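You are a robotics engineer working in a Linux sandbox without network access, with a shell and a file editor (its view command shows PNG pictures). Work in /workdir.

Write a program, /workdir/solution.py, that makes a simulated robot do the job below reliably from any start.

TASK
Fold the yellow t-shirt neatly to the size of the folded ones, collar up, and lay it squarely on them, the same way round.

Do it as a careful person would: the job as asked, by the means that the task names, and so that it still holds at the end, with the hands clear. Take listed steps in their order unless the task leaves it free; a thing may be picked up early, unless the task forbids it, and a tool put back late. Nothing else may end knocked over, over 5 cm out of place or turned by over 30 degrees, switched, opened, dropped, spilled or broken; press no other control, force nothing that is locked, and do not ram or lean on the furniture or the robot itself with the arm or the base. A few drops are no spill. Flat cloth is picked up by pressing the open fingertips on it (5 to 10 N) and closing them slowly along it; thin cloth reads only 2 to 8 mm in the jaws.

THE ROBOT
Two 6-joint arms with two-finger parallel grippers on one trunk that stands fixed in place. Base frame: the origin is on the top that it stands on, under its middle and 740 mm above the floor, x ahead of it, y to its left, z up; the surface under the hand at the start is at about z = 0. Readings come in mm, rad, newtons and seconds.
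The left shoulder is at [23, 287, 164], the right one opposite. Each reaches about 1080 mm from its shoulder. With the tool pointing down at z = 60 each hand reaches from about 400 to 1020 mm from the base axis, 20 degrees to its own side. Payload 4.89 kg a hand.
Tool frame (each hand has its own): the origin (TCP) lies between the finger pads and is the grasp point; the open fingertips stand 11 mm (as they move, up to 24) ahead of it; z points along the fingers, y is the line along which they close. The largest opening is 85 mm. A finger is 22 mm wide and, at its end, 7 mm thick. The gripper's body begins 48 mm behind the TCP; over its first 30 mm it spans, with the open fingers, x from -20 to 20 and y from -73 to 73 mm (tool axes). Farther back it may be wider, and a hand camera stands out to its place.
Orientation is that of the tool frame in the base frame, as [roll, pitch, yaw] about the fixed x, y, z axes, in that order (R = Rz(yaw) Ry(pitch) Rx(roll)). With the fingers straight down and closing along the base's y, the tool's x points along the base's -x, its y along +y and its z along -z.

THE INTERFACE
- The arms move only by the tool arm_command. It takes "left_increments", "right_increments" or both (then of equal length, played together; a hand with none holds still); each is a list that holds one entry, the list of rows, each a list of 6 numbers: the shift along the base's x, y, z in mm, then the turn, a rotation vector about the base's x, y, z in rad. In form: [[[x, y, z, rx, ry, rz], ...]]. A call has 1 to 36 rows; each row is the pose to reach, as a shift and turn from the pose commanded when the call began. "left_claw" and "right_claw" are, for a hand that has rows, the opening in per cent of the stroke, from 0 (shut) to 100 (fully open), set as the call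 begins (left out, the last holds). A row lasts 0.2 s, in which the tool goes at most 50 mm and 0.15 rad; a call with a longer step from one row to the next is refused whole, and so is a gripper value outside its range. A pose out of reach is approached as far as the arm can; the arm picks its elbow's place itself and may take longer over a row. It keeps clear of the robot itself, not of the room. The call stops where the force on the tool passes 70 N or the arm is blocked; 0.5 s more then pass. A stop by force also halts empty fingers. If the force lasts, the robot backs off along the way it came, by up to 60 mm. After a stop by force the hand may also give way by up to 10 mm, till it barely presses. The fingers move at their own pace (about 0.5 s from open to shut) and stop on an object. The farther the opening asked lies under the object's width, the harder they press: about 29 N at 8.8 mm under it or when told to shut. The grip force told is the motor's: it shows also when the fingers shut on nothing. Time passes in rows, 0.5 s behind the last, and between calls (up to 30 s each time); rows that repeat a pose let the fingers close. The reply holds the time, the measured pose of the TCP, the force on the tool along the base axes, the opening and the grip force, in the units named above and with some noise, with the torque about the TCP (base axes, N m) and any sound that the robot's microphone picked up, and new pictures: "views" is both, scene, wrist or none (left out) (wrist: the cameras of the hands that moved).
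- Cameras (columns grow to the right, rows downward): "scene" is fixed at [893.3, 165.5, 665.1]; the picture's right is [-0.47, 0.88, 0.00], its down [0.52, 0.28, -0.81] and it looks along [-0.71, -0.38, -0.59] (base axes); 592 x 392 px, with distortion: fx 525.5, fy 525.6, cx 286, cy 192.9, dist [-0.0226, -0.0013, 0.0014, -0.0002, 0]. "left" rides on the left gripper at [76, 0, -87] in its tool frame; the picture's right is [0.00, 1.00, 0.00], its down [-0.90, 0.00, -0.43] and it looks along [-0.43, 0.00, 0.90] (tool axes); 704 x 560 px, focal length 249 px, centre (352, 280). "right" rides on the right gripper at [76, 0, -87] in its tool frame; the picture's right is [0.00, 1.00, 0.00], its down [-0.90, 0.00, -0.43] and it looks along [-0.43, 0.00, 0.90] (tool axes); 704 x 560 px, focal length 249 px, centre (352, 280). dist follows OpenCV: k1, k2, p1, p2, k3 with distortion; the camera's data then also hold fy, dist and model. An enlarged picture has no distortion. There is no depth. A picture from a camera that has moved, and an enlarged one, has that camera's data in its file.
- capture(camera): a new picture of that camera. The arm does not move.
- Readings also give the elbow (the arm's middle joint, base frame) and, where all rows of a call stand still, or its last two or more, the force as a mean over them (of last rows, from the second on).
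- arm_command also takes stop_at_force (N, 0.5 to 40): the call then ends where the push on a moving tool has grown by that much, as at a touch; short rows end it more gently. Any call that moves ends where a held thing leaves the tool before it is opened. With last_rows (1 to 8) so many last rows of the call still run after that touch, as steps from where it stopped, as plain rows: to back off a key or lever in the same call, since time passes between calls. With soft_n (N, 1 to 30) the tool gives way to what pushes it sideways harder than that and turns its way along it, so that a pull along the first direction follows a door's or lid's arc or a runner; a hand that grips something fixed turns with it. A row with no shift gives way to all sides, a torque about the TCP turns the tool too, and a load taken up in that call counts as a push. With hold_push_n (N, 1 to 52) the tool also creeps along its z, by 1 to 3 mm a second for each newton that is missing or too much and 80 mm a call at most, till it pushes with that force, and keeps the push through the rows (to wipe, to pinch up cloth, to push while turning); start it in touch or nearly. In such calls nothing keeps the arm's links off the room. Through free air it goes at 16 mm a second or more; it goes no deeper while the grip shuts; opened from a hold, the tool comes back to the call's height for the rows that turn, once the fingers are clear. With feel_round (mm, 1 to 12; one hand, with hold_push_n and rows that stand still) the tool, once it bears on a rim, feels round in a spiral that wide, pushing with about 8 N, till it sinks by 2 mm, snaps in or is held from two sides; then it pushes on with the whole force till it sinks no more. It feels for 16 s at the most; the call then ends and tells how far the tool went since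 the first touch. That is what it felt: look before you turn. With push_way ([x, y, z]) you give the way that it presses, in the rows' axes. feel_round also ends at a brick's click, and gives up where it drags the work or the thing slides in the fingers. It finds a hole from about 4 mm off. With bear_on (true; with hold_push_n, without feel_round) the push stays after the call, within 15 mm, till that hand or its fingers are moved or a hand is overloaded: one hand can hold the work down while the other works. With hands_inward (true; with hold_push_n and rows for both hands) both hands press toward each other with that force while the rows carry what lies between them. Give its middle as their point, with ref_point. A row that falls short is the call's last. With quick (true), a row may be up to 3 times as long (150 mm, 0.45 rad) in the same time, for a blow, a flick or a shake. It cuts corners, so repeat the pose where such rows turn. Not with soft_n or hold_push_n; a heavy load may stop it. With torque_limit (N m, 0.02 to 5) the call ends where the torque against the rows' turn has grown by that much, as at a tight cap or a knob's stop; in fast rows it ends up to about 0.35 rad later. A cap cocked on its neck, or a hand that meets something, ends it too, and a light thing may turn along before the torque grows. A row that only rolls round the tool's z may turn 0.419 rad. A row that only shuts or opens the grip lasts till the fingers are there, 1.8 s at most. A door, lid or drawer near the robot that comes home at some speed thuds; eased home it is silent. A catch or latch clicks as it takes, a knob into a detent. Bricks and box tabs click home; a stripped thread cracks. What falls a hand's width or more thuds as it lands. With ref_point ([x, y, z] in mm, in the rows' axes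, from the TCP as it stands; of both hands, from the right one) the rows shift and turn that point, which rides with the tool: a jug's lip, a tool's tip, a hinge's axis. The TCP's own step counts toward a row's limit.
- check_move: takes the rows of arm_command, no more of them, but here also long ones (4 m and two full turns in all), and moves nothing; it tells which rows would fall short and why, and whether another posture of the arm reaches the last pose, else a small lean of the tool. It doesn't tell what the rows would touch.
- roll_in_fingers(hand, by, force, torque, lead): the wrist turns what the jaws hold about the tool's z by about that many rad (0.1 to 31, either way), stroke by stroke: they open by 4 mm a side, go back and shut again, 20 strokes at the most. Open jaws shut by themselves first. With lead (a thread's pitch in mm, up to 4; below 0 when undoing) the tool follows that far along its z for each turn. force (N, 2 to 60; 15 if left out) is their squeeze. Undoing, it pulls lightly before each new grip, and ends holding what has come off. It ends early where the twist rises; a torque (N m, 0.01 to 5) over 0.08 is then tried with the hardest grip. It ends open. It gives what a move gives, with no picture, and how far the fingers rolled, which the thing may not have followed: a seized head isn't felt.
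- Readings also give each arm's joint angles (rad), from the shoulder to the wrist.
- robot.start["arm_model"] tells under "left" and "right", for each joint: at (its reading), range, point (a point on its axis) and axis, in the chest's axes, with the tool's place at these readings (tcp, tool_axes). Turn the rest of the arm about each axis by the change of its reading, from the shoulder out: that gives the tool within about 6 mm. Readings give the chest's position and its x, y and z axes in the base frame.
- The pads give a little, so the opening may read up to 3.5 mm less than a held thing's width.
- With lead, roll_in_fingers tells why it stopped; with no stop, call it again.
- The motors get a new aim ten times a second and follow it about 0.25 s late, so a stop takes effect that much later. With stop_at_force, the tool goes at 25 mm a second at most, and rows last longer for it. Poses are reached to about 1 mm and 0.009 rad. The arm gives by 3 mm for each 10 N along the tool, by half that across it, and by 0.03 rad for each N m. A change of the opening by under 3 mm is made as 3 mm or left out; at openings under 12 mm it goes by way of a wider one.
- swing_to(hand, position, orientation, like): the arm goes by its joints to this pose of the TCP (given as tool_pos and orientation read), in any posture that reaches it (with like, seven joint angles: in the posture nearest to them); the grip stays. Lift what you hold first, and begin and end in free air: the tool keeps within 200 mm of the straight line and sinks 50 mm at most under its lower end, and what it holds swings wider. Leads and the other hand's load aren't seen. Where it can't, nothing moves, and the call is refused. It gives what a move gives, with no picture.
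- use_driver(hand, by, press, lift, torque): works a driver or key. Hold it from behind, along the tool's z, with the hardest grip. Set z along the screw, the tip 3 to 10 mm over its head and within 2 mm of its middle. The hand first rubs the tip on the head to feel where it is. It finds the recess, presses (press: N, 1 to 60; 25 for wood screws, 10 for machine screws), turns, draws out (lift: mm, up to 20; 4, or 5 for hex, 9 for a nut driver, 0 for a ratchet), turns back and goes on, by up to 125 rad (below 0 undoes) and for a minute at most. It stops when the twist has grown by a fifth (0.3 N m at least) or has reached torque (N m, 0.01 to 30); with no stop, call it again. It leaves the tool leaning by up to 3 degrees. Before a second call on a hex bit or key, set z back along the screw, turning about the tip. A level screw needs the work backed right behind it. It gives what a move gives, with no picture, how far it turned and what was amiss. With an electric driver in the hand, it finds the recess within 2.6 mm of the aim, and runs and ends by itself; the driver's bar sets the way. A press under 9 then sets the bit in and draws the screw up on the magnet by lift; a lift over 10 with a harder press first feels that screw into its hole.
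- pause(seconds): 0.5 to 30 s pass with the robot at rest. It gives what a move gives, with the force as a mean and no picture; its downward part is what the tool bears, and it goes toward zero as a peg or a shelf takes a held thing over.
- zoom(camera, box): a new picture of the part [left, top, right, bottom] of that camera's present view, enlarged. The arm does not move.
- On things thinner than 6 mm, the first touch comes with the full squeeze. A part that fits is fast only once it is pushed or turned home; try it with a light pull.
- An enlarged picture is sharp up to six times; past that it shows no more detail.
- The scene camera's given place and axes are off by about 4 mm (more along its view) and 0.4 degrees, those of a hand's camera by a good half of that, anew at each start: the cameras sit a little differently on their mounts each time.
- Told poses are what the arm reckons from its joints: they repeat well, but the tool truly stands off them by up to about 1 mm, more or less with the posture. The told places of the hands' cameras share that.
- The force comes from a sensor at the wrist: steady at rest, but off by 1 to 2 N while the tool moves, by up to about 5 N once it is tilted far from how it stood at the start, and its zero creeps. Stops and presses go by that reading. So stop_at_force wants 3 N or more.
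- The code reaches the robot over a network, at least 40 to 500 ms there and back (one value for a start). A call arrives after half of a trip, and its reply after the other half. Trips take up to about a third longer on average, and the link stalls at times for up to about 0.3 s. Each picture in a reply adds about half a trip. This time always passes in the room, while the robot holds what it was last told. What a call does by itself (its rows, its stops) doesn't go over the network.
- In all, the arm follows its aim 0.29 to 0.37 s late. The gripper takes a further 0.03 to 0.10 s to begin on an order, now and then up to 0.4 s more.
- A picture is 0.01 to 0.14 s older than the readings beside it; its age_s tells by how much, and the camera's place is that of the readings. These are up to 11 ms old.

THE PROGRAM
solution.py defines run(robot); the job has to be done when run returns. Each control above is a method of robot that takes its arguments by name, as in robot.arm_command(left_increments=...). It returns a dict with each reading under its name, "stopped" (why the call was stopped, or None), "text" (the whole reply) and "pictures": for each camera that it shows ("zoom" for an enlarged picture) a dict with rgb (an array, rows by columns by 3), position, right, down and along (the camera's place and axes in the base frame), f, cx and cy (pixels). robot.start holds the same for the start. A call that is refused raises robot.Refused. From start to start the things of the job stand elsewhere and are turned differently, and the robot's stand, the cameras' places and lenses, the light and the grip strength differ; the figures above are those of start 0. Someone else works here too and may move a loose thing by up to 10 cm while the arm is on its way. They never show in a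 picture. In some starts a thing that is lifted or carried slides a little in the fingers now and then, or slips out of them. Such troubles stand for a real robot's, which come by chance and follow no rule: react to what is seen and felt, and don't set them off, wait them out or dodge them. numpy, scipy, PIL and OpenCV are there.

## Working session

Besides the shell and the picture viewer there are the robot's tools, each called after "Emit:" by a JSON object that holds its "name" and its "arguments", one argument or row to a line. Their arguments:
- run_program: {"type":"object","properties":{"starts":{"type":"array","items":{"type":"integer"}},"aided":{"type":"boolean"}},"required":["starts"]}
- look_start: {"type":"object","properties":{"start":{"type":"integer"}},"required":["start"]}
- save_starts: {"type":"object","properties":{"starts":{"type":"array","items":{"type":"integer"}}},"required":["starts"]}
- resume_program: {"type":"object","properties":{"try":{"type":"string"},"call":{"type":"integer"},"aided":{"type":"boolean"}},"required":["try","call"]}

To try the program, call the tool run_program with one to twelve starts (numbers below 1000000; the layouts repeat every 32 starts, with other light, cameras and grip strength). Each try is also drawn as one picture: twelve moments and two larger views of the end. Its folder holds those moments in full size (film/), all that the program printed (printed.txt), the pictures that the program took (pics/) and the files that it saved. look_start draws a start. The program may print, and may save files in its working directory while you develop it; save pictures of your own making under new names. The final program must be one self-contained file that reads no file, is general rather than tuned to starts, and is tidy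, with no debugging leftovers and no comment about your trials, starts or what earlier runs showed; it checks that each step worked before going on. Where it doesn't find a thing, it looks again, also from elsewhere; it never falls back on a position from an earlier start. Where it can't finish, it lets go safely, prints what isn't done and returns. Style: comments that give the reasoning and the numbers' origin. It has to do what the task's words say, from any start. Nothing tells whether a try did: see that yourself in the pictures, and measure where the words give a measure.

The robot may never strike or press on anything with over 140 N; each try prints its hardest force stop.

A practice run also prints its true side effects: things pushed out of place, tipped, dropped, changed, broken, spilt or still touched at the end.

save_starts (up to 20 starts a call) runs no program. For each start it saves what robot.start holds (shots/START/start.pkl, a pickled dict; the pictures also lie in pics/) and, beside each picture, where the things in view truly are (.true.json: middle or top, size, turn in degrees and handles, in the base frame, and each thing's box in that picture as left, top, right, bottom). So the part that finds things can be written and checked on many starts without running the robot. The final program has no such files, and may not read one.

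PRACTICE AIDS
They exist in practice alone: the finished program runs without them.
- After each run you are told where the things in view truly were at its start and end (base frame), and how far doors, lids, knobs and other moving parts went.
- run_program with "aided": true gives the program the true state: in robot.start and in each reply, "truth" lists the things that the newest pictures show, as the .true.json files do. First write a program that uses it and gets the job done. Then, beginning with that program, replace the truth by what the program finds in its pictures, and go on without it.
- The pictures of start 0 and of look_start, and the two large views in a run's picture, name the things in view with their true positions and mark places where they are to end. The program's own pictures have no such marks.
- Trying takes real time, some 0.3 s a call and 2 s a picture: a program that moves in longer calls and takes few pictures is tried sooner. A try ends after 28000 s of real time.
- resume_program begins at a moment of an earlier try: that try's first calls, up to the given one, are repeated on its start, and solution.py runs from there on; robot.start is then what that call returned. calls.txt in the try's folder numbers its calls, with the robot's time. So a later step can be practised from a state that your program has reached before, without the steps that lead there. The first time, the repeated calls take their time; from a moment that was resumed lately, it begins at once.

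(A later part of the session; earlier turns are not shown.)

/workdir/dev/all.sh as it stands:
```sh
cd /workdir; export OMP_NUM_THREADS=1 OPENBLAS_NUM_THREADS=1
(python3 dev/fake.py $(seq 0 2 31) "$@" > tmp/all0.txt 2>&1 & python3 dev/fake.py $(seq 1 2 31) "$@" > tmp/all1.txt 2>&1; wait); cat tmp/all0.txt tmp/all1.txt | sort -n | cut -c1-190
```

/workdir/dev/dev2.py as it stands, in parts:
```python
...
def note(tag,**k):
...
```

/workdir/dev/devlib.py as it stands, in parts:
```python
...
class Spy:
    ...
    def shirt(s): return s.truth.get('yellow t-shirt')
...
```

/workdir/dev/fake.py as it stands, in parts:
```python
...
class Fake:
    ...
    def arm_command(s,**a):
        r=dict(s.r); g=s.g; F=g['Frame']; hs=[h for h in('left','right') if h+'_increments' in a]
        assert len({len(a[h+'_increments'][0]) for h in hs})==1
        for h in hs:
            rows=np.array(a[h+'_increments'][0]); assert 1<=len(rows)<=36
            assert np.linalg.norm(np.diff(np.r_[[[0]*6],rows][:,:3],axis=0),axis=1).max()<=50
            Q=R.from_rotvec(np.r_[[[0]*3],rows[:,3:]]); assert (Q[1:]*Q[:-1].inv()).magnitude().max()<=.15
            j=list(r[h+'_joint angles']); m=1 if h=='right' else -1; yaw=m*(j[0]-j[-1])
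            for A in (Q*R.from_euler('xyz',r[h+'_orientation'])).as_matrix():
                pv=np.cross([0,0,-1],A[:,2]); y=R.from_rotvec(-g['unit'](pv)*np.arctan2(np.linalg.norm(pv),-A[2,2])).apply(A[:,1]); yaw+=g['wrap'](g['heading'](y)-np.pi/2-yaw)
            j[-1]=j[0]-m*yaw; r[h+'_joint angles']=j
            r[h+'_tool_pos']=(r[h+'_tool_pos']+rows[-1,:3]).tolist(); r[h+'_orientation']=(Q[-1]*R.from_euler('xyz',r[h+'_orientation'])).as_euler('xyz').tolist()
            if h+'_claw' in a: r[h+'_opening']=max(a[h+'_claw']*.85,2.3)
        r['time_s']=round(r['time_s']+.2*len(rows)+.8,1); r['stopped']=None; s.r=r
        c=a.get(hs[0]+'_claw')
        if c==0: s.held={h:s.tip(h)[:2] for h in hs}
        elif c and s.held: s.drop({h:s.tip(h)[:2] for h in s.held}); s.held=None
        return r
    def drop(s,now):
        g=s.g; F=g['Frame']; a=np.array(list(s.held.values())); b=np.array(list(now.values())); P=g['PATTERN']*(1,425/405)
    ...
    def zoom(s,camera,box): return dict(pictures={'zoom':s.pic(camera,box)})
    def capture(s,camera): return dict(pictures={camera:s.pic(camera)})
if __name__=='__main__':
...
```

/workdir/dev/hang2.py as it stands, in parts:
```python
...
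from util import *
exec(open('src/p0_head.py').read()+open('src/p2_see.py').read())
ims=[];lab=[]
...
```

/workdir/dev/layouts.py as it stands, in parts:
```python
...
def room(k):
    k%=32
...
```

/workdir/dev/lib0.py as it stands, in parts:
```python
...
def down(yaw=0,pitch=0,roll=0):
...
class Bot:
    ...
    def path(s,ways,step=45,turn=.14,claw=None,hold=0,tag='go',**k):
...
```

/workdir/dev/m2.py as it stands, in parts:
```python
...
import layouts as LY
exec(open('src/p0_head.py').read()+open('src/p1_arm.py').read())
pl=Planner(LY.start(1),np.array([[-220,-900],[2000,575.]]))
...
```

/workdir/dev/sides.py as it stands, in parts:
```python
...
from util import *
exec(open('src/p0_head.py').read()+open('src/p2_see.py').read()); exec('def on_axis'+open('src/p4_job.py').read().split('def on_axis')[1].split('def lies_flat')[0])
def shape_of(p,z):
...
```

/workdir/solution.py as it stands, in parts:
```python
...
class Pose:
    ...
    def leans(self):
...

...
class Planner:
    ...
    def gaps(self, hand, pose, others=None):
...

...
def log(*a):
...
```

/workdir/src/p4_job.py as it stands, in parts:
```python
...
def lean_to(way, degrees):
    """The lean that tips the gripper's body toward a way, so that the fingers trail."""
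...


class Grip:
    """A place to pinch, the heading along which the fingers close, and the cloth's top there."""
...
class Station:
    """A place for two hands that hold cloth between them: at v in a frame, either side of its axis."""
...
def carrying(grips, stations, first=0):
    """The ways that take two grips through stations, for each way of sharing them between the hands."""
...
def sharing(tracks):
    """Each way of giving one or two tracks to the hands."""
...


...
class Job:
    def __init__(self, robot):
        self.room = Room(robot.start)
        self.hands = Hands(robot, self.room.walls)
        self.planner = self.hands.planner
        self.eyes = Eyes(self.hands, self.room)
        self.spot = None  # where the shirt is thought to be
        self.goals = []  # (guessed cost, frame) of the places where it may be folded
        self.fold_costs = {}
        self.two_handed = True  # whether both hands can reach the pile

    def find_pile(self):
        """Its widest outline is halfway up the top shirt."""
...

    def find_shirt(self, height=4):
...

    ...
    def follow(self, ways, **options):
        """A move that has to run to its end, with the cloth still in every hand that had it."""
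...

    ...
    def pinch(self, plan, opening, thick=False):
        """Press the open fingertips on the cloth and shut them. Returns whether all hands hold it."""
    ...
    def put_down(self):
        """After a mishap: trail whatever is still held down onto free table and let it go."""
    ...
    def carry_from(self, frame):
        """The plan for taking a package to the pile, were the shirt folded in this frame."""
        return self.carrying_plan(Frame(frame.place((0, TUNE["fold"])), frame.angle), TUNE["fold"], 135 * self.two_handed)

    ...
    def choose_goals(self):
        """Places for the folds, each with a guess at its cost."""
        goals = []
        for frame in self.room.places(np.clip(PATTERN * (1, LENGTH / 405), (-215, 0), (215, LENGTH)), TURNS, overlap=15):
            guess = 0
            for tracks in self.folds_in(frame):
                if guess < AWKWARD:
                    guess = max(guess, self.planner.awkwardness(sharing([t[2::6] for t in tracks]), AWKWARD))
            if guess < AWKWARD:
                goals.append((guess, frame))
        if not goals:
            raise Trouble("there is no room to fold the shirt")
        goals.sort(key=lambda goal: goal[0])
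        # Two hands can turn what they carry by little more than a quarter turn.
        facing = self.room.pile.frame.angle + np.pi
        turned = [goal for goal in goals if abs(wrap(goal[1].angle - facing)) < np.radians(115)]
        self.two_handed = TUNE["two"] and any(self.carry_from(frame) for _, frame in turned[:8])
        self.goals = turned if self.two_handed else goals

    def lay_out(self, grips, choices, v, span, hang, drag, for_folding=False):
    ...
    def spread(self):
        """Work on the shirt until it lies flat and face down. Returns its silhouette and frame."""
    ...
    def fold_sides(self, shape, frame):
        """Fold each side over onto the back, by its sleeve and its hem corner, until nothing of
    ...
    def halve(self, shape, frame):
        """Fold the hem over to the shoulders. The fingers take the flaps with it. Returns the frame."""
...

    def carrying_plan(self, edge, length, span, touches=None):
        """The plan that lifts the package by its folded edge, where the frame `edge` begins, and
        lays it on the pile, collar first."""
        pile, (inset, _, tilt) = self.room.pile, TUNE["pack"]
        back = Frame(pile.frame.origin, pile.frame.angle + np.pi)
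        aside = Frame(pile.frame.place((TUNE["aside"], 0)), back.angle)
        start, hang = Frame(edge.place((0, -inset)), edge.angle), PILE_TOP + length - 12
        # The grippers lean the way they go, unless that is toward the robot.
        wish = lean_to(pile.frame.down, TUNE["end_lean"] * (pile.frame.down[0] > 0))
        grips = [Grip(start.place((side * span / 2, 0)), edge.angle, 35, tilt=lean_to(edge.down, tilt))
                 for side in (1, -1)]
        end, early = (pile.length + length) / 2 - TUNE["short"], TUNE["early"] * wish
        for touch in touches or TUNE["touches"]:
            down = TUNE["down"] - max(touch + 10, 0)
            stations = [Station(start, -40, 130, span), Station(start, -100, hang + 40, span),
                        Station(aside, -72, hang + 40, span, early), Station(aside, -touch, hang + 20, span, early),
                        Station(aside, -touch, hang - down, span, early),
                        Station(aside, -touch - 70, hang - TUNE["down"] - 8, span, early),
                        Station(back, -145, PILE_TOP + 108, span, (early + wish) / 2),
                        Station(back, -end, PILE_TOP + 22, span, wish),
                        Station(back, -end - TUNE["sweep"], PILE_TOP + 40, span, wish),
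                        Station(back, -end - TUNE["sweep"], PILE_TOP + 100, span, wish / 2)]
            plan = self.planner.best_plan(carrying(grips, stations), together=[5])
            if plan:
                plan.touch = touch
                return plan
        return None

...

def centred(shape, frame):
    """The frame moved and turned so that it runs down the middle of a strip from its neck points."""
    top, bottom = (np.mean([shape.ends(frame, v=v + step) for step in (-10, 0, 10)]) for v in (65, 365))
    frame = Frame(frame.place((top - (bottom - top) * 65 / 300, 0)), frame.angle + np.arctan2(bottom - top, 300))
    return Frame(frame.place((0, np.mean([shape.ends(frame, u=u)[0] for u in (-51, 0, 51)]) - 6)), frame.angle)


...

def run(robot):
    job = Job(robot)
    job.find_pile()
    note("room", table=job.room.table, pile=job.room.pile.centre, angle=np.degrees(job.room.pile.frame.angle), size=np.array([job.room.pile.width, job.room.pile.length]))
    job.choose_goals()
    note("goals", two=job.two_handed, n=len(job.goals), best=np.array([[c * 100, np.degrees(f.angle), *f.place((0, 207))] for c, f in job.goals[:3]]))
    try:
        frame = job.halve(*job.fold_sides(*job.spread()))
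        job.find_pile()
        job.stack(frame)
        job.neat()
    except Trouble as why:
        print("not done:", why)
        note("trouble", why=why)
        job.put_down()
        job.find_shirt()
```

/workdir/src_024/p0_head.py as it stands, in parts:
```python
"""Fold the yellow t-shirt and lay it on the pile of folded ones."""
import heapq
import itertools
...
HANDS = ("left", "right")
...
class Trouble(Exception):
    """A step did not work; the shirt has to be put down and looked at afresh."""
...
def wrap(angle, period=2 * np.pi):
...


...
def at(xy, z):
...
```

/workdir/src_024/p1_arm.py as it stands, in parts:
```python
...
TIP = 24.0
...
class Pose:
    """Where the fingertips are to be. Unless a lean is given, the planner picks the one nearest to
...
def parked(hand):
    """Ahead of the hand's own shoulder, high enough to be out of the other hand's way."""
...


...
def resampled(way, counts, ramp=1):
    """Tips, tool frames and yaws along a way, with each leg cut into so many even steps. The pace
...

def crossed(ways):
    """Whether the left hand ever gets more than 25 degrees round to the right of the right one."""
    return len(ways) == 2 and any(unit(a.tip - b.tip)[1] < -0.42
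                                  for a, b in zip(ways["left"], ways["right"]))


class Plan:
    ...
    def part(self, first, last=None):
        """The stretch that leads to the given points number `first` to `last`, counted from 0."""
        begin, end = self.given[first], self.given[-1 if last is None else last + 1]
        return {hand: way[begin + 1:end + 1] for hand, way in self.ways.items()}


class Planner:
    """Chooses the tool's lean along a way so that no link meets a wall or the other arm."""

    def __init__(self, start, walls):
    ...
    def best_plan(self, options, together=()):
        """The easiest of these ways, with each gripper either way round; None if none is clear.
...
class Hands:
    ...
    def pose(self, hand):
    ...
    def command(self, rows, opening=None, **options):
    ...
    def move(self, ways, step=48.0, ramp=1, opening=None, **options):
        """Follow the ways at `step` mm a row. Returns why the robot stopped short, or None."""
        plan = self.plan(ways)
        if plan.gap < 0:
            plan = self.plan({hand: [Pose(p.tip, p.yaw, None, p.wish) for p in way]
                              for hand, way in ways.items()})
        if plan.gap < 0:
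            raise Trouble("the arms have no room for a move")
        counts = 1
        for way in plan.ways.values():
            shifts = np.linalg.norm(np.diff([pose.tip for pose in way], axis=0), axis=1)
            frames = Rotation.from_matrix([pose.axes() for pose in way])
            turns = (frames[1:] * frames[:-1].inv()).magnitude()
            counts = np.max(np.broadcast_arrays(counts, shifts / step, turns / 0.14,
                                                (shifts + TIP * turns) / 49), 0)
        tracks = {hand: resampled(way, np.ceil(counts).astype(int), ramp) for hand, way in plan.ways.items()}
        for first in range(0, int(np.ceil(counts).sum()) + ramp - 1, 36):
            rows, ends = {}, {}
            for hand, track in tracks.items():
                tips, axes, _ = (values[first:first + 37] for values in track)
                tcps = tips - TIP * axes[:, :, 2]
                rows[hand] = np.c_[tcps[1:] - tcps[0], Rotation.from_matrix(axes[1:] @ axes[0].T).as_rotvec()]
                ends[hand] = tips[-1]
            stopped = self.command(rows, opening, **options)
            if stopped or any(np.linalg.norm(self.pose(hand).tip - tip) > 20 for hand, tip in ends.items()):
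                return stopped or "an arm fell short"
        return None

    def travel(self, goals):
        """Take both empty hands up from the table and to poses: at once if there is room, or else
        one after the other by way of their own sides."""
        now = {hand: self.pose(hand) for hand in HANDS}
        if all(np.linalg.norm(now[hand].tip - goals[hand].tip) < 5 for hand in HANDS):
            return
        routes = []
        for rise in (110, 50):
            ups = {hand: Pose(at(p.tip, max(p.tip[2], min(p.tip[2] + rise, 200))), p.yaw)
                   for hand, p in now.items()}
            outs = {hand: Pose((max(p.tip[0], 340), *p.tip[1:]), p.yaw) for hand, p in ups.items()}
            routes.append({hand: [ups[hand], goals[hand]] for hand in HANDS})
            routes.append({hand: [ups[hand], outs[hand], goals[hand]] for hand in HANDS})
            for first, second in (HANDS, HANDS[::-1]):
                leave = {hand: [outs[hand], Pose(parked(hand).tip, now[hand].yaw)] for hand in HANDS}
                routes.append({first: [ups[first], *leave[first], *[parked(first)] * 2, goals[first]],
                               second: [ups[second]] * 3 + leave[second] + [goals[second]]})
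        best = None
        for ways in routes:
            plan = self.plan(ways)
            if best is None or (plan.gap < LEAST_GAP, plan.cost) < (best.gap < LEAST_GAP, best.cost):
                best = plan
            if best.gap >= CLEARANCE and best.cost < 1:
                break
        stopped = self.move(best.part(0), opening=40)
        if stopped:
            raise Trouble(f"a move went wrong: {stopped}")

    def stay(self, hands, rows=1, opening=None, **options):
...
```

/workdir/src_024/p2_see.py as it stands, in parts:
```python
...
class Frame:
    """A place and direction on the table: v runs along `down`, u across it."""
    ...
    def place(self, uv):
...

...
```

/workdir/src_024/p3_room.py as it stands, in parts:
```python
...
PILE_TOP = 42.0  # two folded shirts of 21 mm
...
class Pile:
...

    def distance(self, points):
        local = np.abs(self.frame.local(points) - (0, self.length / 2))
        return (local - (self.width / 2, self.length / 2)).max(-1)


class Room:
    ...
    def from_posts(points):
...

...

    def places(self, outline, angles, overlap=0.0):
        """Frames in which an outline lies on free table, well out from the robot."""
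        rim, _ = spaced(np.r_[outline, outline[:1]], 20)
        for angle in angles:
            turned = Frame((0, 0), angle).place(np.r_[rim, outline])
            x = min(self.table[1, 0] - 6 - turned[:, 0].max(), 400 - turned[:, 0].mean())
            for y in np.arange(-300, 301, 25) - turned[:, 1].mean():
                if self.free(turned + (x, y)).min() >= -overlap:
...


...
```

```bash
cd /workdir; python3 - <<'E'
s=open('src/p4_job.py').read()
old=s[s.index("    def carrying_plan("):s.index("def centred(")]
new='''    def carrying_plan(self, edge, length, span, pile, relay=False):
        """The plan that lifts the package by its folded edge, where the frame `edge` begins, and
        lays it on the pile, collar first. From the table it is turned over on the way."""
        inset, _, tilt = TUNE["pack"]
        L = TUNE["land"][min(self.landings, len(TUNE["land"]) - 1)]
        way, hang = (-1 if relay else 1), PILE_TOP + length - 12
        start = Frame(edge.place((0, -inset)), edge.angle + np.pi * relay)
        grips = [Grip(start.place((side * span / 2, 0)), start.angle, 35, PILE_TOP * relay) for side in (1, -1)]
        # The grippers lean the way they go, unless that is toward the robot.
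        wish = lean_to(pile.frame.down, TUNE["end_lean"] * (pile.frame.down[0] > 0))
        end, swing = (pile.length + length) / 2 - TUNE["short"], L["swing"] or 96

        def over_pile(v, z, lean, aside=L["aside"]):
            return Station(Frame(pile.frame.place((aside, v)), pile.frame.angle + np.pi), 0, z, span, lean * wish)

        for touch in L["touch"]:
            stations = [Station(start, -40 * way, 130 + PILE_TOP * relay, span), Station(start, -100 * way, hang + 30, span),
                        over_pile(touch + swing, hang + 30, 0.5), over_pile(touch + swing / 2, hang + 25, 0.5),
                        over_pile(touch, hang + 15, 0.5), over_pile(touch, hang - L["down"], 0.5),
                        over_pile(touch + 35, hang - L["down"] - 14, 0.5), over_pile(touch + 75, hang - L["down"] - 28, 0.5),
                        over_pile(150, PILE_TOP + 105, 0.7, L["aside"] / 2), over_pile(end, PILE_TOP + 22, 1, 0),
                        over_pile(end + TUNE["sweep"], PILE_TOP + 40, 1, 0), over_pile(end + TUNE["sweep"], PILE_TOP + 100, 0.5, 0)]
            plan = self.planner.best_plan(carrying(grips, stations), together=[5])
            if plan:
                plan.touch, plan.L = touch, L
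                return plan
        return None

    def package_plan(self, shape, frame, pile, relay=False):
        """The carrying plan for a package with this silhouette, whose collar end is at the frame."""
        ends = [shape.ends(frame, u=u)[1] for u in (55, -55)]
        sides, length = shape.ends(frame, v=min(ends) - 30), np.mean(ends) - shape.ends(frame, u=0)[0]
        note("package", ends=np.array(ends), length=length, u=np.array([shape.ends(frame, v=v) for v in (60, 120, min(ends) - 30)]))
        edge = Frame(frame.place((sides.mean(), np.mean(ends) - 2)), frame.angle - np.arctan2(ends[0] - ends[1], 110) / 2)
        plans = (self.carrying_plan(edge, length - 15 * relay, np.ptp(sides) - TUNE["margin"] + change, pile, relay)
                 for change in (0, 8, -10, -20))
        return next(filter(None, plans), None)

    def carry(self, plan):
        """Returns whether the package could be taken."""
        if not self.pinch(plan, TUNE["pack"][1], thick=True):
            return False
        note("landing", touch=plan.touch, L=plan.L)
        self.landings += 1
        # The package swings with a period of about four rows; landing askew, it would stay so.
        if plan.L["swing"]:
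            self.follow(plan.part(3, 5), step=TUNE["pace"], ramp=4)
            self.hands.stay(HANDS, TUNE["rest"], views="wrist")
            self.hands.swing(plan.points(6, 10))
        else:
            self.follow(plan.part(3, 7), step=TUNE["pace"], ramp=4)
            self.hands.stay(HANDS, TUNE["rest"], views="wrist")
            self.follow(plan.part(8, 10), step=TUNE["landing"], ramp=2)
        self.hands.robot.capture(camera="scene")
        self.follow(plan.part(11, 12), step=TUNE["landing"], ramp=3)
        self.spot = self.room.pile.centre
        self.hands.stay(HANDS, opening=36)
        self.follow(plan.part(13), step=20)
        return True

    def slide_pile(self, distance):
        """Push the pile along its length with two fingertips, low enough to bear on the bottom shirt."""
        pile, way = self.room.pile, np.sign(distance)
        touch = (0 if way > 0 else pile.length) - 11 * way  # half a finger's width off its end
        tilt = lean_to(-way * pile.frame.down, 24)
        # Wide open, the fingertips stand 13 mm higher than shut.
        track = [Pose(at(pile.frame.place((0, touch + v)), z), pile.frame.angle, "level", tilt) for v, z in (
            (-25 * way, 110), (-25 * way, -4), (distance, -4), (distance - 15 * way, -4), (distance - 25 * way, 110))]
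        plan = self.planner.best_plan(sharing([track]))
        if not plan:
            raise Trouble("the pile is out of reach")
        self.hands.travel({hand: plan.ways[hand][1] if hand in plan.ways else parked(hand) for hand in HANDS})
        self.hands.stay(plan.ways, opening=85)
        self.follow(plan.part(1, 1), step=25)
        self.hands.move(plan.part(2, 2), step=8, stop_at_force=20)
        self.follow(plan.part(3), step=25)
        self.room.pile, self.slid = pile.moved(distance), self.slid + distance

    def stack(self, frame):
        """Carry the package to the pile. If both hands cannot get there, the pile is slid out first."""
        for _ in range(4):
            self.find_pile()
            shape = self.find_shirt(15).hull()
            for distance in self.room.slides():
                plan = distance >= self.slide - self.slid - 10 and self.package_plan(shape, frame, self.room.pile.moved(distance))
                if plan:
                    break
            else:
                break
            if distance:
                self.slide_pile(distance)
            elif self.carry(plan):
                return
        raise Trouble("the folded shirt cannot be taken to the pile")

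    def relay(self):
        """Lift the package off the pile and lay it down again."""
        pile = self.room.pile
        plan = self.package_plan(self.last.hull(), pile.frame, pile, True)
        return plan and self.carry(plan)

    def neat(self):
        pile = self.room.pile
        shape = self.last = self.find_shirt(PILE_TOP + 14)
        hull = shape.hull()
        local = pile.frame.local(shape.outline)
        off = np.r_[local.min(0) - (-pile.width / 2, 0), local.max(0) - (pile.width / 2, pile.length)]
        note("result", off=off, u=np.array([hull.ends(pile.frame, v=v) for v in (50, 110, 190)]), fill=100 * hull.area / np.prod(np.ptp(local, axis=0)), print=shape.print_area, pile=pile.centre, angle=np.degrees(pile.frame.angle))
        return np.abs(off).max() < 20


'''
s=s.replace(old,new)
s=s.replace('''        self.two_handed = True  # whether both hands can reach the pile
''','''        self.slide = self.slid = 0  # how far the pile has to be slid out, and how far it has been
        self.landings = 0
''')
s=s.replace('''        return self.carrying_plan(Frame(frame.place((0, TUNE["fold"])), frame.angle), TUNE["fold"], 135 * self.two_handed)''',
'''        edge = Frame(frame.place((0, TUNE["fold"])), frame.angle)
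        return self.carrying_plan(edge, TUNE["fold"], 142, self.room.pile.moved(self.slide - self.slid))''')
s=s.replace('''        turned = [goal for goal in goals if abs(wrap(goal[1].angle - facing)) < np.radians(115)]
        self.two_handed = TUNE["two"] and any(self.carry_from(frame) for _, frame in turned[:8])
        self.goals = turned if self.two_handed else goals
''','''        self.goals = [goal for goal in goals if abs(wrap(goal[1].angle - facing)) < np.radians(115)]
        for self.slide in self.room.slides():
            if any(self.carry_from(frame) for _, frame in self.goals[:4]):
                return
        raise Trouble("the pile is out of reach")
''')
s=s[:s.index("def run(robot)")]+'''def run(robot):
    job = Job(robot)
    job.find_pile()
    note("room", table=job.room.table, pile=job.room.pile.centre, angle=np.degrees(job.room.pile.frame.angle), size=np.array([job.room.pile.width, job.room.pile.length]))
    job.choose_goals()
    note("goals", slide=job.slide, n=len(job.goals), best=np.array([[c * 100, np.degrees(f.angle), *f.place((0, 207))] for c, f in job.goals[:3]]))
    try:
        job.stack(job.halve(*job.fold_sides(*job.spread())))
        job.neat()
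        for _ in TUNE["land"][1:]:
            if job.relay():
                job.neat()
        if job.slid:
            job.slide_pile(-job.slid)
            job.spot = job.room.pile.centre
            job.neat()
    except Trouble as why:
        print("not done:", why)
        note("trouble", why=why)
        job.put_down()
        job.find_shirt()
'''
open('src/p4_job.py','w').write(s)

s=open('src/p3_room.py').read()
s=s.replace('''    def distance(self, points):
        local = np.abs''','''    def moved(self, distance):
        """The pile as it would lie so much farther along its length."""
        pile, shift = copy.copy(self), distance * self.frame.down
        pile.centre, pile.frame = self.centre + shift, Frame(self.frame.origin + shift, self.frame.angle)
        return pile

    def distance(self, points):
        local = np.abs''')
s=s.replace('''    def places(self, outline''','''    def slides(self):
        """The distances by which the pile can be slid toward its folded edge and stay on the table."""
        pile = self.pile
        corners = pile.frame.place([(-pile.width / 2, pile.length), (pile.width / 2, pile.length)])
        ends = {distance: corners + distance * pile.frame.down for distance in (45, 90, 120)}
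        return [0] + [distance for distance, end in ends.items() if self.from_posts(end).min() > 30
                      and (end > self.table[0]).all() and (end < self.table[1] + (15, 0)).all()]

    def places(self, outline''')
open('src/p3_room.py','w').write(s)
s=open('src/p0_head.py').read()
s=s.replace("import heapq","import copy\nimport heapq"); open('src/p0_head.py','w').write(s)
s=open('src/p1_arm.py').read()
s=s.replace('''        return {hand: way[begin + 1:end + 1] for hand, way in self.ways.items()}
''','''        return {hand: way[begin + 1:end + 1] for hand, way in self.ways.items()}

    def points(self, first, last):
        """The given points alone."""
        return {hand: [way[i] for i in self.given[first + 1:last + 2]] for hand, way in self.ways.items()}
''')
s=s.replace('''            rows, ends = {}, {}
            for hand, track in tracks.items():
                tips, axes, _ = (values[first:first + 37] for values in track)
                tcps = tips - TIP * axes[:, :, 2]
                rows[hand] = np.c_[tcps[1:] - tcps[0], Rotation.from_matrix(axes[1:] @ axes[0].T).as_rotvec()]
                ends[hand] = tips[-1]
''','''            rows, ends = {}, {}
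            for hand, track in tracks.items():
                tips, axes, _ = (values[first:first + 37] for values in track)
                rows[hand], ends[hand] = rows_through(tips, axes), tips[-1]
''')
s=s.replace('''    def travel(self, goals):''','''    def swing(self, ways):
        """Go through poses in one quick row each, for a move whose timing matters."""
        tracks = {hand: resampled([self.pose(hand)] + way, [1] * len(way)) for hand, way in ways.items()}
        return self.command({hand: rows_through(*track[:2]) for hand, track in tracks.items()}, quick=True)

    def travel(self, goals):''')
s=s.replace('''def crossed(ways):''','''def rows_through(tips, axes):
    """The rows of a call that leads from the first of these poses through the others."""
    tcps = tips - TIP * axes[:, :, 2]
    return np.c_[tcps[1:] - tcps[0], Rotation.from_matrix(axes[1:] @ axes[0].T).as_rotvec()]


def crossed(ways):''')
open('src/p1_arm.py','w').write(s)

s=open('dev/fake.py').read()
s=s.replace(".max()<=50",".max()<=50*(1+2*a.get('quick',0))").replace(".max()<=.15",".max()<=.15*(1+2*a.get('quick',0))")
s=s.replace('''        c=a.get(hs[0]+'_claw')
''','''        c=a.get(hs[0]+'_claw')
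        if a.get('stop_at_force')==20:
            d=rows[-1,:2]; d=(d@s.T.down); d-=25*np.sign(d); s.T=F(s.T.place((0,d)),s.T.angle)
            if s.state=='pile': s.poly=s.poly+d*s.T.down
''')
s=s.replace("def capture(s,camera): return dict(","def capture(s,camera): return {} if camera=='scene' else dict(")
open('dev/fake.py','w').write(s)
E
cat > dev/tune.py <<'E'
def LD(swing=0,touch=(12,22),down=33,aside=-6): return dict(swing=swing,touch=touch,down=down,aside=aside)
TUNE=dict(spreads=5,twist=1.0,side_lean=15,shoulder=150,end_lean=35,widths=(90,85,81,85),fold=215,pack=(12,50,0),margin=30,sweep=14,pace=30,rest=8,landing=26,short=26,land=[LD(96),LD(150)])
VARS={}
E
python3 dev/build.py; export OMP_NUM_THREADS=1 OPENBLAS_NUM_THREADS=1;  (python3 dev/fake.py 20 9 6 2 > tmp/b0.txt 2>&1 & python3 dev/fake.py 23 17 3 14 > tmp/b1.txt 2>&1; wait); cat tmp/b0.txt tmp/b1.txt | cut -c1-260; grep '^@' tmp/f20/log.txt | cut -c1-170 | tail -22
```

```text
built 1529 lines
20 AB 160s sim 135 ['222', '270'] cost 0.7 0.3 0.0 0.3 0.7 X X 1.7 X ['@ trouble why=the pile is out of reach cpu=159']
9 AB 25s sim 188 ['222', '285'] cost 0.4 0.1 0.0 0.6 0.3 0.9 0.9 ['@ result off=[-1, 11, 1, 2] u=[[-93, 93], [-93, 93], [-94, 9']
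6 AB 85s sim 161 ['27', '-0'] cost 0.6 0.4 0.0 0.0 0.3 1.1 X X X X X X X X ['@ noplan  cpu=84']
2 AB 30s sim 186 ['222', '75'] cost 0.4 0.1 0.9 0.0 0.5 0.7 1.1 ['']
23 AB 332s sim 199 ['222', '255'] cost 0.8 0.3 0.1 0.3 0.7 X 1.7 0.0 X 1.8 X X X X X X X X 0.0 ['@ result off=[-1, 12, 0, 2] u=[[-93, 93], [-93, 93], [-93, 9']
17 AB 23s sim 191 ['222', '105'] cost 0.4 0.4 0.3 0.0 0.6 0.6 0.7 ['@ result off=[-1, 12, 1, 2] u=[[-94, 93], [-93, 93], [-93, 9']
3 AB 169s sim 153 ['222', '90'] cost 0.4 0.3 0.3 0.0 0.6 X X 1.8 ['']
14 AB 26s sim 192 ['222', '270'] cost 0.6 0.3 0.1 0.3 0.7 0.7 0.8 ['@ result off=[-1, 12, 0, 2] u=[[-93, 93], [-93, 93], [-94, 9']
@ tips tips=[[280, 26], [308, 156], [224, 240], [138, 230], [74, 190]] high=[39, 11, 39, 40, 40] pair=(1, 4) cpu=32
@ ends cost=0.2 twists=[0, 0] cpu=32
@ lay cost=0.7 fold=None angle=90.0 at=[249, -263] cpu=34
@ spread score=688.7 area=117836.0 misfit=0.7 print=0.0 at=[376, -19] angle=222.7 cpu=34
@ lay cost=0.3 fold=1.4 angle=270.0 at=[239, 226] cpu=137
@ spread score=712.7 area=138684.0 misfit=0.8 print=0.0 at=[239, 226] angle=270.0 cpu=137
@ side side=1 spots=[[204, 143], [141, 406]] cpu=142
@ plan gap=17.4 cost=0.0 yaw=[[-90, -90], [90, 90]] end=[[228, 83, 15], [273, -180, 15]] lean=[[0, -15], [0, -15]] cpu=143
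@ neck misfit=0.7 shift=[0, 2] cpu=143
@ side side=1 spots=[] cpu=143
@ side side=-1 spots=[[202, 141], [139, 403]] cpu=143
@ plan gap=17.4 cost=0.3 yaw=[[-90, -90], [90, 90]] end=[[257, 86, 22], [193, -176, 22]] lean=[[0, 15], [0, 15]] cpu=144
@ neck misfit=0.7 shift=[0, 1] cpu=144
@ side side=-1 spots=[] cpu=144
@ strip length=421.3 widths=[[-85, 85], [-85, 85], [-85, 85], [-85, 85]] cpu=144
@ plan gap=17.0 cost=0.7 yaw=[[-180, -180], [0, 0]] end=[[304, 175, 24], [174, 175, 24]] lean=[[0, 24], [0, 0]] cpu=146
@ package ends=[219, 219] length=218.0 u=[[-83, 83], [-83, 83], [-83, 83]] cpu=147
@ noplan  cpu=152
@ noplan  cpu=157
@ plan gap=9.2 cost=1.7 yaw=[[0, -86], [0, -86]] end=[[381, 683, 142], [391, 539, 142]] lean=[[40, 0], [54, 31]] cpu=159
@ noplan  cpu=159
@ trouble why=the pile is out of reach cpu=159
```

```bash
cd /workdir; tail -8 tmp/f2/log.txt | cut -c1-200; tail -8 tmp/f3/log.txt | cut -c1-200; grep -E '^@ (goals|landing|room)' tmp/f{20,23,3,2,6}/log.txt | cut -c1-200; cat > dev/push.py <<'E'
import sys,os,time; sys.path.insert(0,'/workdir/dev')
import numpy as np, fake
src=open('/workdir/solution.py').read(); os.chdir('/workdir/tmp')
for k in sys.argv[1:]:
    g={}; exec(compile(src,'solution.py','exec'),g); Pose,at=g['Pose'],g['at']
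    j=g['Job'](fake.Fake(int(k),g)); j.find_pile(); pile=j.room.pile; P=j.planner; print(k,pile.frame.origin.round(),j.room.slides())
    for u in (0,45,-45):
      for v in (-36,-11,35,80):
        row=[]
        for h in ('left','right'):
          for t in (0,np.pi):
            p=Pose(at(pile.frame.place((u,v)),-4),pile.frame.angle+t*(1 if h=='right' else -1),'level',(0,0)); G=P.gaps(h,p); L=np.degrees(p.leans()@g['across'](pile.frame.down)); ok=L[G>5]
            row.append(f'{h[0]}:{G.max():.0f}'+(f'[{ok.min():.0f},{ok.max():.0f}]' if len(ok) else ''))
        print('  ',u,v,*row)
E
python3 dev/push.py 20 23 3
```

```text
  File "solution.py", line 1490, in call
    t=time.time(); r=f(**a); s.n+=1
                     ~^^^^^
  File "/workdir/dev/fake.py", line 29, in arm_command
    Q=R.from_rotvec(np.r_[[[0]*3],rows[:,3:]]); assert (Q[1:]*Q[:-1].inv()).magnitude().max()<=.15*(1+2*a.get('quick',0))
                                                       ^^^^^^^^^^^^^^^^^^^^^^^^^^^^^^^^^^^^^^^^^^^^^^^^^^^^^^^^^^^^^^^^^^
AssertionError

  File "solution.py", line 1490, in call
    t=time.time(); r=f(**a); s.n+=1
                     ~^^^^^
  File "/workdir/dev/fake.py", line 29, in arm_command
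    Q=R.from_rotvec(np.r_[[[0]*3],rows[:,3:]]); assert (Q[1:]*Q[:-1].inv()).magnitude().max()<=.15*(1+2*a.get('quick',0))
                                                       ^^^^^^^^^^^^^^^^^^^^^^^^^^^^^^^^^^^^^^^^^^^^^^^^^^^^^^^^^^^^^^^^^^
AssertionError

tmp/f20/log.txt:@ room table=[[-220, -900], [460, 724]] pile=[244, 601] angle=3.9 size=[184, 221] cpu=2
tmp/f20/log.txt:@ goals slide=45 n=28 best=[[21, 90, 239, -19], [21, 270, 239, 19], [26, 255, 226, 20]] cpu=30
tmp/f23/log.txt:@ room table=[[-220, -900], [510, 876]] pile=[238, 646] angle=331.1 size=[184, 221] cpu=2
tmp/f23/log.txt:@ goals slide=90 n=57 best=[[14, 105, 276, -45], [14, 105, 276, -20], [14, 255, 276, 20]] cpu=28
tmp/f23/log.txt:@ landing touch=22 L={'swing': 96, 'touch': (12, 22), 'down': 33, 'aside': -6} cpu=309
tmp/f3/log.txt:@ room table=[[-220, -900], [510, 674]] pile=[273, 549] angle=357.1 size=[184, 222] cpu=2
tmp/f3/log.txt:@ goals slide=0 n=63 best=[[14, 105, 276, -45], [14, 105, 276, -20], [14, 255, 276, 20]] cpu=16
tmp/f3/log.txt:@ landing touch=12 L={'swing': 96, 'touch': (12, 22), 'down': 33, 'aside': -6} cpu=169
tmp/f2/log.txt:@ room table=[[-220, -900], [558, 624]] pile=[298, 342] angle=330.0 size=[184, 221] cpu=2
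tmp/f2/log.txt:@ goals slide=0 n=57 best=[[14, 90, 337, -119], [14, 105, 324, -70], [14, 240, 327, -30]] cpu=13
tmp/f2/log.txt:@ landing touch=12 L={'swing': 96, 'touch': (12, 22), 'down': 33, 'aside': -6} cpu=26
tmp/f2/log.txt:@ landing touch=12 L={'swing': 150, 'touch': (12, 22), 'down': 33, 'aside': -6} cpu=29
tmp/f6/log.txt:@ room table=[[-220, -520], [730, 900]] pile=[256, -247] angle=149.0 size=[184, 220] cpu=2
tmp/f6/log.txt:@ goals slide=0 n=116 best=[[0, 0, 406, 75], [0, 0, 406, 100], [0, 0, 406, 125]] cpu=15
tmp/f6/log.txt:@ landing touch=12 L={'swing': 96, 'touch': (12, 22), 'down': 33, 'aside': -6} cpu=74
20 [133. 593.] [0, 45, 90]
   0 -36 l:10[40,40] l:-367 r:-78 r:-78
   0 -11 l:27[32,40] l:-337 r:-78 r:-78
   0 35 l:36[20,40] l:-293 r:-77 r:-77
   0 80 l:40[8,40] l:-261 r:-79 r:-79
   45 -36 l:13[-40,40] l:-390 r:-124 r:-124
   45 -11 l:12[20,40] l:-362 r:-123 r:-123
   45 35 l:10[8,40] l:-318 r:-122 r:-122
   45 80 l:8[0,36] l:-285 r:-124 r:-124
   -45 -36 l:-9 l:-337 r:-52 r:-52
   -45 -11 l:17[40,40] l:-306 r:-51 r:-51
   -45 35 l:33[24,40] l:-264 r:-53 r:-53
   -45 80 l:38[16,40] l:-234 r:-52 r:-52
23 [141. 699.] [0, 45, 90, 120]
   0 -36 l:-161 l:45[-40,40] r:-346 r:-1288
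   0 -11 l:-169 l:44[-40,40] r:-352 r:-1295
   0 35 l:-187 l:42[-40,40] r:-364 r:-1307
   0 80 l:-209 l:40[-40,40] r:-377 r:-1319
   45 -36 l:-187 l:45[-28,40] r:-352 r:-1294
   45 -11 l:-196 l:45[-36,40] r:-358 r:-1300
   45 35 l:-216 l:45[-40,40] r:-370 r:-1312
   45 80 l:-239 l:45[-40,40] r:-382 r:-1324
   -45 -36 l:-132 l:42[-40,-4] r:-340 r:-1282
   -45 -11 l:-139 l:40[-40,-4] r:-346 r:-1289
   -45 35 l:-154 l:29[-40,-12] r:-359 r:-1301
   -45 80 l:-173 l:17[-40,40] r:-371 r:-1314
3 [162. 555.] [0, 45, 90, 120]
   0 -36 l:-65 l:8[40,40] r:-516 r:-1458
   0 -11 l:-84 l:17[32,40] r:-526 r:-1468
   0 35 l:-100 l:35[20,40] r:-544 r:-1487
   0 80 l:-127 l:40[12,40] r:-562 r:-1505
   45 -36 l:-136 l:3 r:-516 r:-1459
   45 -11 l:-150 l:4 r:-526 r:-1468
   45 35 l:-189 l:7[12,40] r:-543 r:-1486
   45 80 l:-248 l:9[4,36] r:-561 r:-1503
   -45 -36 l:-102 l:-6 r:-516 r:-1458
   -45 -11 l:-92 l:8[36,40] r:-526 r:-1468
   -45 35 l:-91 l:26[24,40] r:-545 r:-1488
   -45 80 l:-102 l:38[16,40] r:-564 r:-1507
```

```bash
cd /workdir; cp solution.py tmp/sol_keep.py; cat >> solution.py <<'E'

def _run(robot):
    job=Job(robot); H=job.hands; job.find_pile()
    def tr(tag):
        job.find_pile(); r=robot._r.capture(camera='left' if job.room.pile.centre[1]>0 else 'right')
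        log('@',tag,[(t['name'][7:11],t['centre'],t['yaw']) for t in r['truth'] if 'folded' in t['name']],job.room.pile.centre.round())
    tr('start')
    for press,way in ((8,1),(16,1)):
        pile=job.room.pile
        track=[Pose(at(pile.frame.place((0,v)),z),pile.frame.angle,'level') for v,z in ((140,120),(140,45),(140,22),(175,22),(175,120))]
        plan=job.planner.best_plan(sharing([track])); h=list(plan.ways)
        H.travel({x: plan.ways[x][1] if x in h else parked(x) for x in HANDS})
        H.move(plan.part(1,1),opening=60); H.move(plan.part(2,2),step=6,stop_at_force=5)
        rows=np.c_[np.outer(np.arange(1,8)*5,np.r_[pile.frame.down,0]),np.zeros((7,3))]
        H.command({h[0]:np.r_[np.zeros((2,6)),rows]},hold_push_n=press)
        H.move(plan.part(4)); tr(f'drag{press}')
    job.slide_pile(-60); tr('back')
    pile=job.room.pile
    track=[Pose(at(pile.frame.place((0,v)),z),pile.frame.angle,lean_to(pile.frame.down,32)) for v,z in ((-45,110),(-45,3),(10,3),(-5,3),(-5,110))]
    plan=job.planner.best_plan(sharing([track])); h=list(plan.ways)
    H.travel({x: plan.ways[x][1] if x in h else parked(x) for x in HANDS}); H.stay(h,opening=85)
    H.move(plan.part(1,1),step=25,stop_at_force=15); H.move(plan.part(2,2),step=8,stop_at_force=20); H.move(plan.part(3)); tr('lean push')
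E
python3 -c "compile(open('solution.py').read(),'s','exec')"
```

```text
(no output)
```

Emit:
{"name": "run_program", "arguments": {
  "starts": [20,7],
  "aided": true
}}

```text
start 20: the program ran to its end; ended at 51 s after 31 calls; force stops 0; side effects: none; picture: runs/025_start20/film.png
truly, at the start (base frame, mm): yellow t-shirt middle [195.0, 136.0, 26.0], its own corners (two of the hem, then the upper outer ends) [[176.0, 136.0, 1.0], [230.0, 95.0, 1.0], [263.0, 70.0, 5.0], [106.0, 179.0, 1.0]], the middle of its top edge [239.0, 29.0, 1.0], 24% lying open; folded teal t-shirt middle [244.0, 601.0, 31.0], turned 94.0 degrees; folded blue t-shirt middle [232.0, 595.0, 10.0], turned 91.0 degrees
truly, at the end (base frame, mm): yellow t-shirt middle [195.0, 136.0, 26.0], its own corners (two of the hem, then the upper outer ends) [[176.0, 136.0, 1.0], [230.0, 95.0, 1.0], [263.0, 70.0, 5.0], [106.0, 179.0, 1.0]], the middle of its top edge [239.0, 29.0, 1.0], 24% lying open
EXC AttributeError("'NoneType' object has no attribute 'ways'")

start 7: the program ran to its end; ended at 77 s after 37 calls; force stops 0; side effects: none; picture: runs/025_start7/film.png
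truly, at the start (base frame, mm): yellow t-shirt middle [360.0, -27.0, 26.0], its own corners (two of the hem, then the upper outer ends) [[342.0, -25.0, 1.0], [388.0, -73.0, 1.0], [417.0, -103.0, 5.0], [279.0, 30.0, 1.0]], the middle of its top edge [386.0, -139.0, 1.0], 24% lying open; folded teal t-shirt middle [412.0, 228.0, 31.0], turned 98.0 degrees; folded blue t-shirt middle [400.0, 218.0, 10.0], turned 96.0 degrees
truly, at the end (base frame, mm): yellow t-shirt middle [360.0, -27.0, 26.0], its own corners (two of the hem, then the upper outer ends) [[342.0, -25.0, 1.0], [388.0, -73.0, 1.0], [417.0, -103.0, 5.0], [279.0, 30.0, 1.0]], the middle of its top edge [386.0, -139.0, 1.0], 24% lying open; folded teal t-shirt middle [461.0, 235.0, 31.0], turned 99.0 degrees; folded blue t-shirt middle [448.0, 225.0, 10.0], turned 96.0 degrees
EXC Trouble('a move went wrong: an arm fell short')
```

```bash
cd /workdir; grep -E '^@|push_n|stop_at' runs/025_start20/log.txt runs/025_start7/log.txt -h | cut -c1-230; tail -22 runs/025_start7/log.txt | grep '#' | cut -c1-150
```

```text
@ start [] [247. 599.]
@ plan gap=37.0 cost=0.0 yaw=[[2, 2]] end=[[310, 602, 120]] lean=[[0, 0]] cpu=2
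  #9 arm_ 4r {'stop_at_force': 5} real 3/26 t 14.9 | l [274, 600, 60] F[0, 1, -1] o60.0 stopped in row 4 (left hand): the force on the tool changed by as much as was asked; the commanded pose now lies on the row's line
  #10 arm_ 9r {'hold_push_n': 8} real 7/33 t 17.4 | l [309, 602, 55] F[-5, 0, 8] o60.4 
@ drag8 [] [273. 600.]
@ plan gap=49.3 cost=0.0 yaw=[[2, 2]] end=[[336, 603, 120]] lean=[[0, 0]] cpu=3
  #16 arm_ 4r {'stop_at_force': 5} real 2/50 t 27.5 | l [301, 601, 60] F[-1, 0, -1] o60.0 stopped in row 4 (left hand): the force on the tool changed by as much as was asked; the commanded pose now lies on the row's line
  #17 arm_ 9r {'hold_push_n': 16} real 7/57 t 30.1 | l [335, 604, 54] F[-8, -1, 14] o61.5 
@ drag16 [] [306. 604.]
@ plan gap=19.5 cost=0.3 yaw=[[4, 4]] end=[[394, 610, 113]] lean=[[-1, 20]] cpu=3
  #24 arm_ 11r {'stop_at_force': 20} real 9/86 t 45.4 | l [376, 609, 24] F[2, 0, 4] o85.7 
@ back [] [259. 600.]
@ noplan  cpu=4
@ start [] [413. 224.]
@ plan gap=13.2 cost=0.4 yaw=[[8, 8]] end=[[475, 233, 121]] lean=[[-1, 8]] cpu=2
  #9 arm_ 4r {'stop_at_force': 5} real 3/25 t 14.5 | r [439, 228, 60] F[0, 0, 0] o60.0 stopped in row 4 (right hand): the force on the tool changed by as much as was asked; the commanded pose now lies on the row's lin
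  #10 arm_ 9r {'hold_push_n': 8} real 7/32 t 17.1 | r [474, 232, 55] F[-3, 0, 7] o60.5 
@ drag8 [] [439. 228.]
@ plan gap=20.3 cost=0.2 yaw=[[9, 9]] end=[[500, 237, 121]] lean=[[-1, 4]] cpu=3
  #16 arm_ 5r {'stop_at_force': 5} real 2/52 t 31.8 | r [466, 233, 60] F[0, 0, 0] o60.0 stopped in row 4 (right hand): the force on the tool changed by as much as was asked; the commanded pose now lies on the row's lin
  #17 arm_ 9r {'hold_push_n': 16} real 6/58 t 34.4 | r [498, 239, 53] F[-8, -2, 16] o61.1 
@ drag16 [] [471. 234.]
@ plan gap=17.9 cost=0.4 yaw=[[9, 9]] end=[[559, 247, 112]] lean=[[-2, 12]] cpu=4
  #24 arm_ 11r {'stop_at_force': 20} real 8/91 t 53.5 | r [540, 244, 22] F[1, 0, 1] o85.1 
@ back [] [421. 225.]
@ plan gap=20.7 cost=0.6 yaw=[[10, 10]] end=[[306, 204, 110]] lean=[[-6, 32]] cpu=4
  #30 arm_ 6r {'stop_at_force': 15} real 6/114 t 70.9 | r [279, 200, 24] F[0, -1, 0] o84.8 
  #31 arm_ 7r {'stop_at_force': 20} real 7/121 t 73.8 | r [333, 210, 24] F[-2, -2, 3] o84.8 
    H.move(plan.part(1,1),step=25,stop_at_force=15); H.move(plan.part(2,2),step=8,stop_at_force=20); H.move(plan.part(3)); tr('lean push')
```

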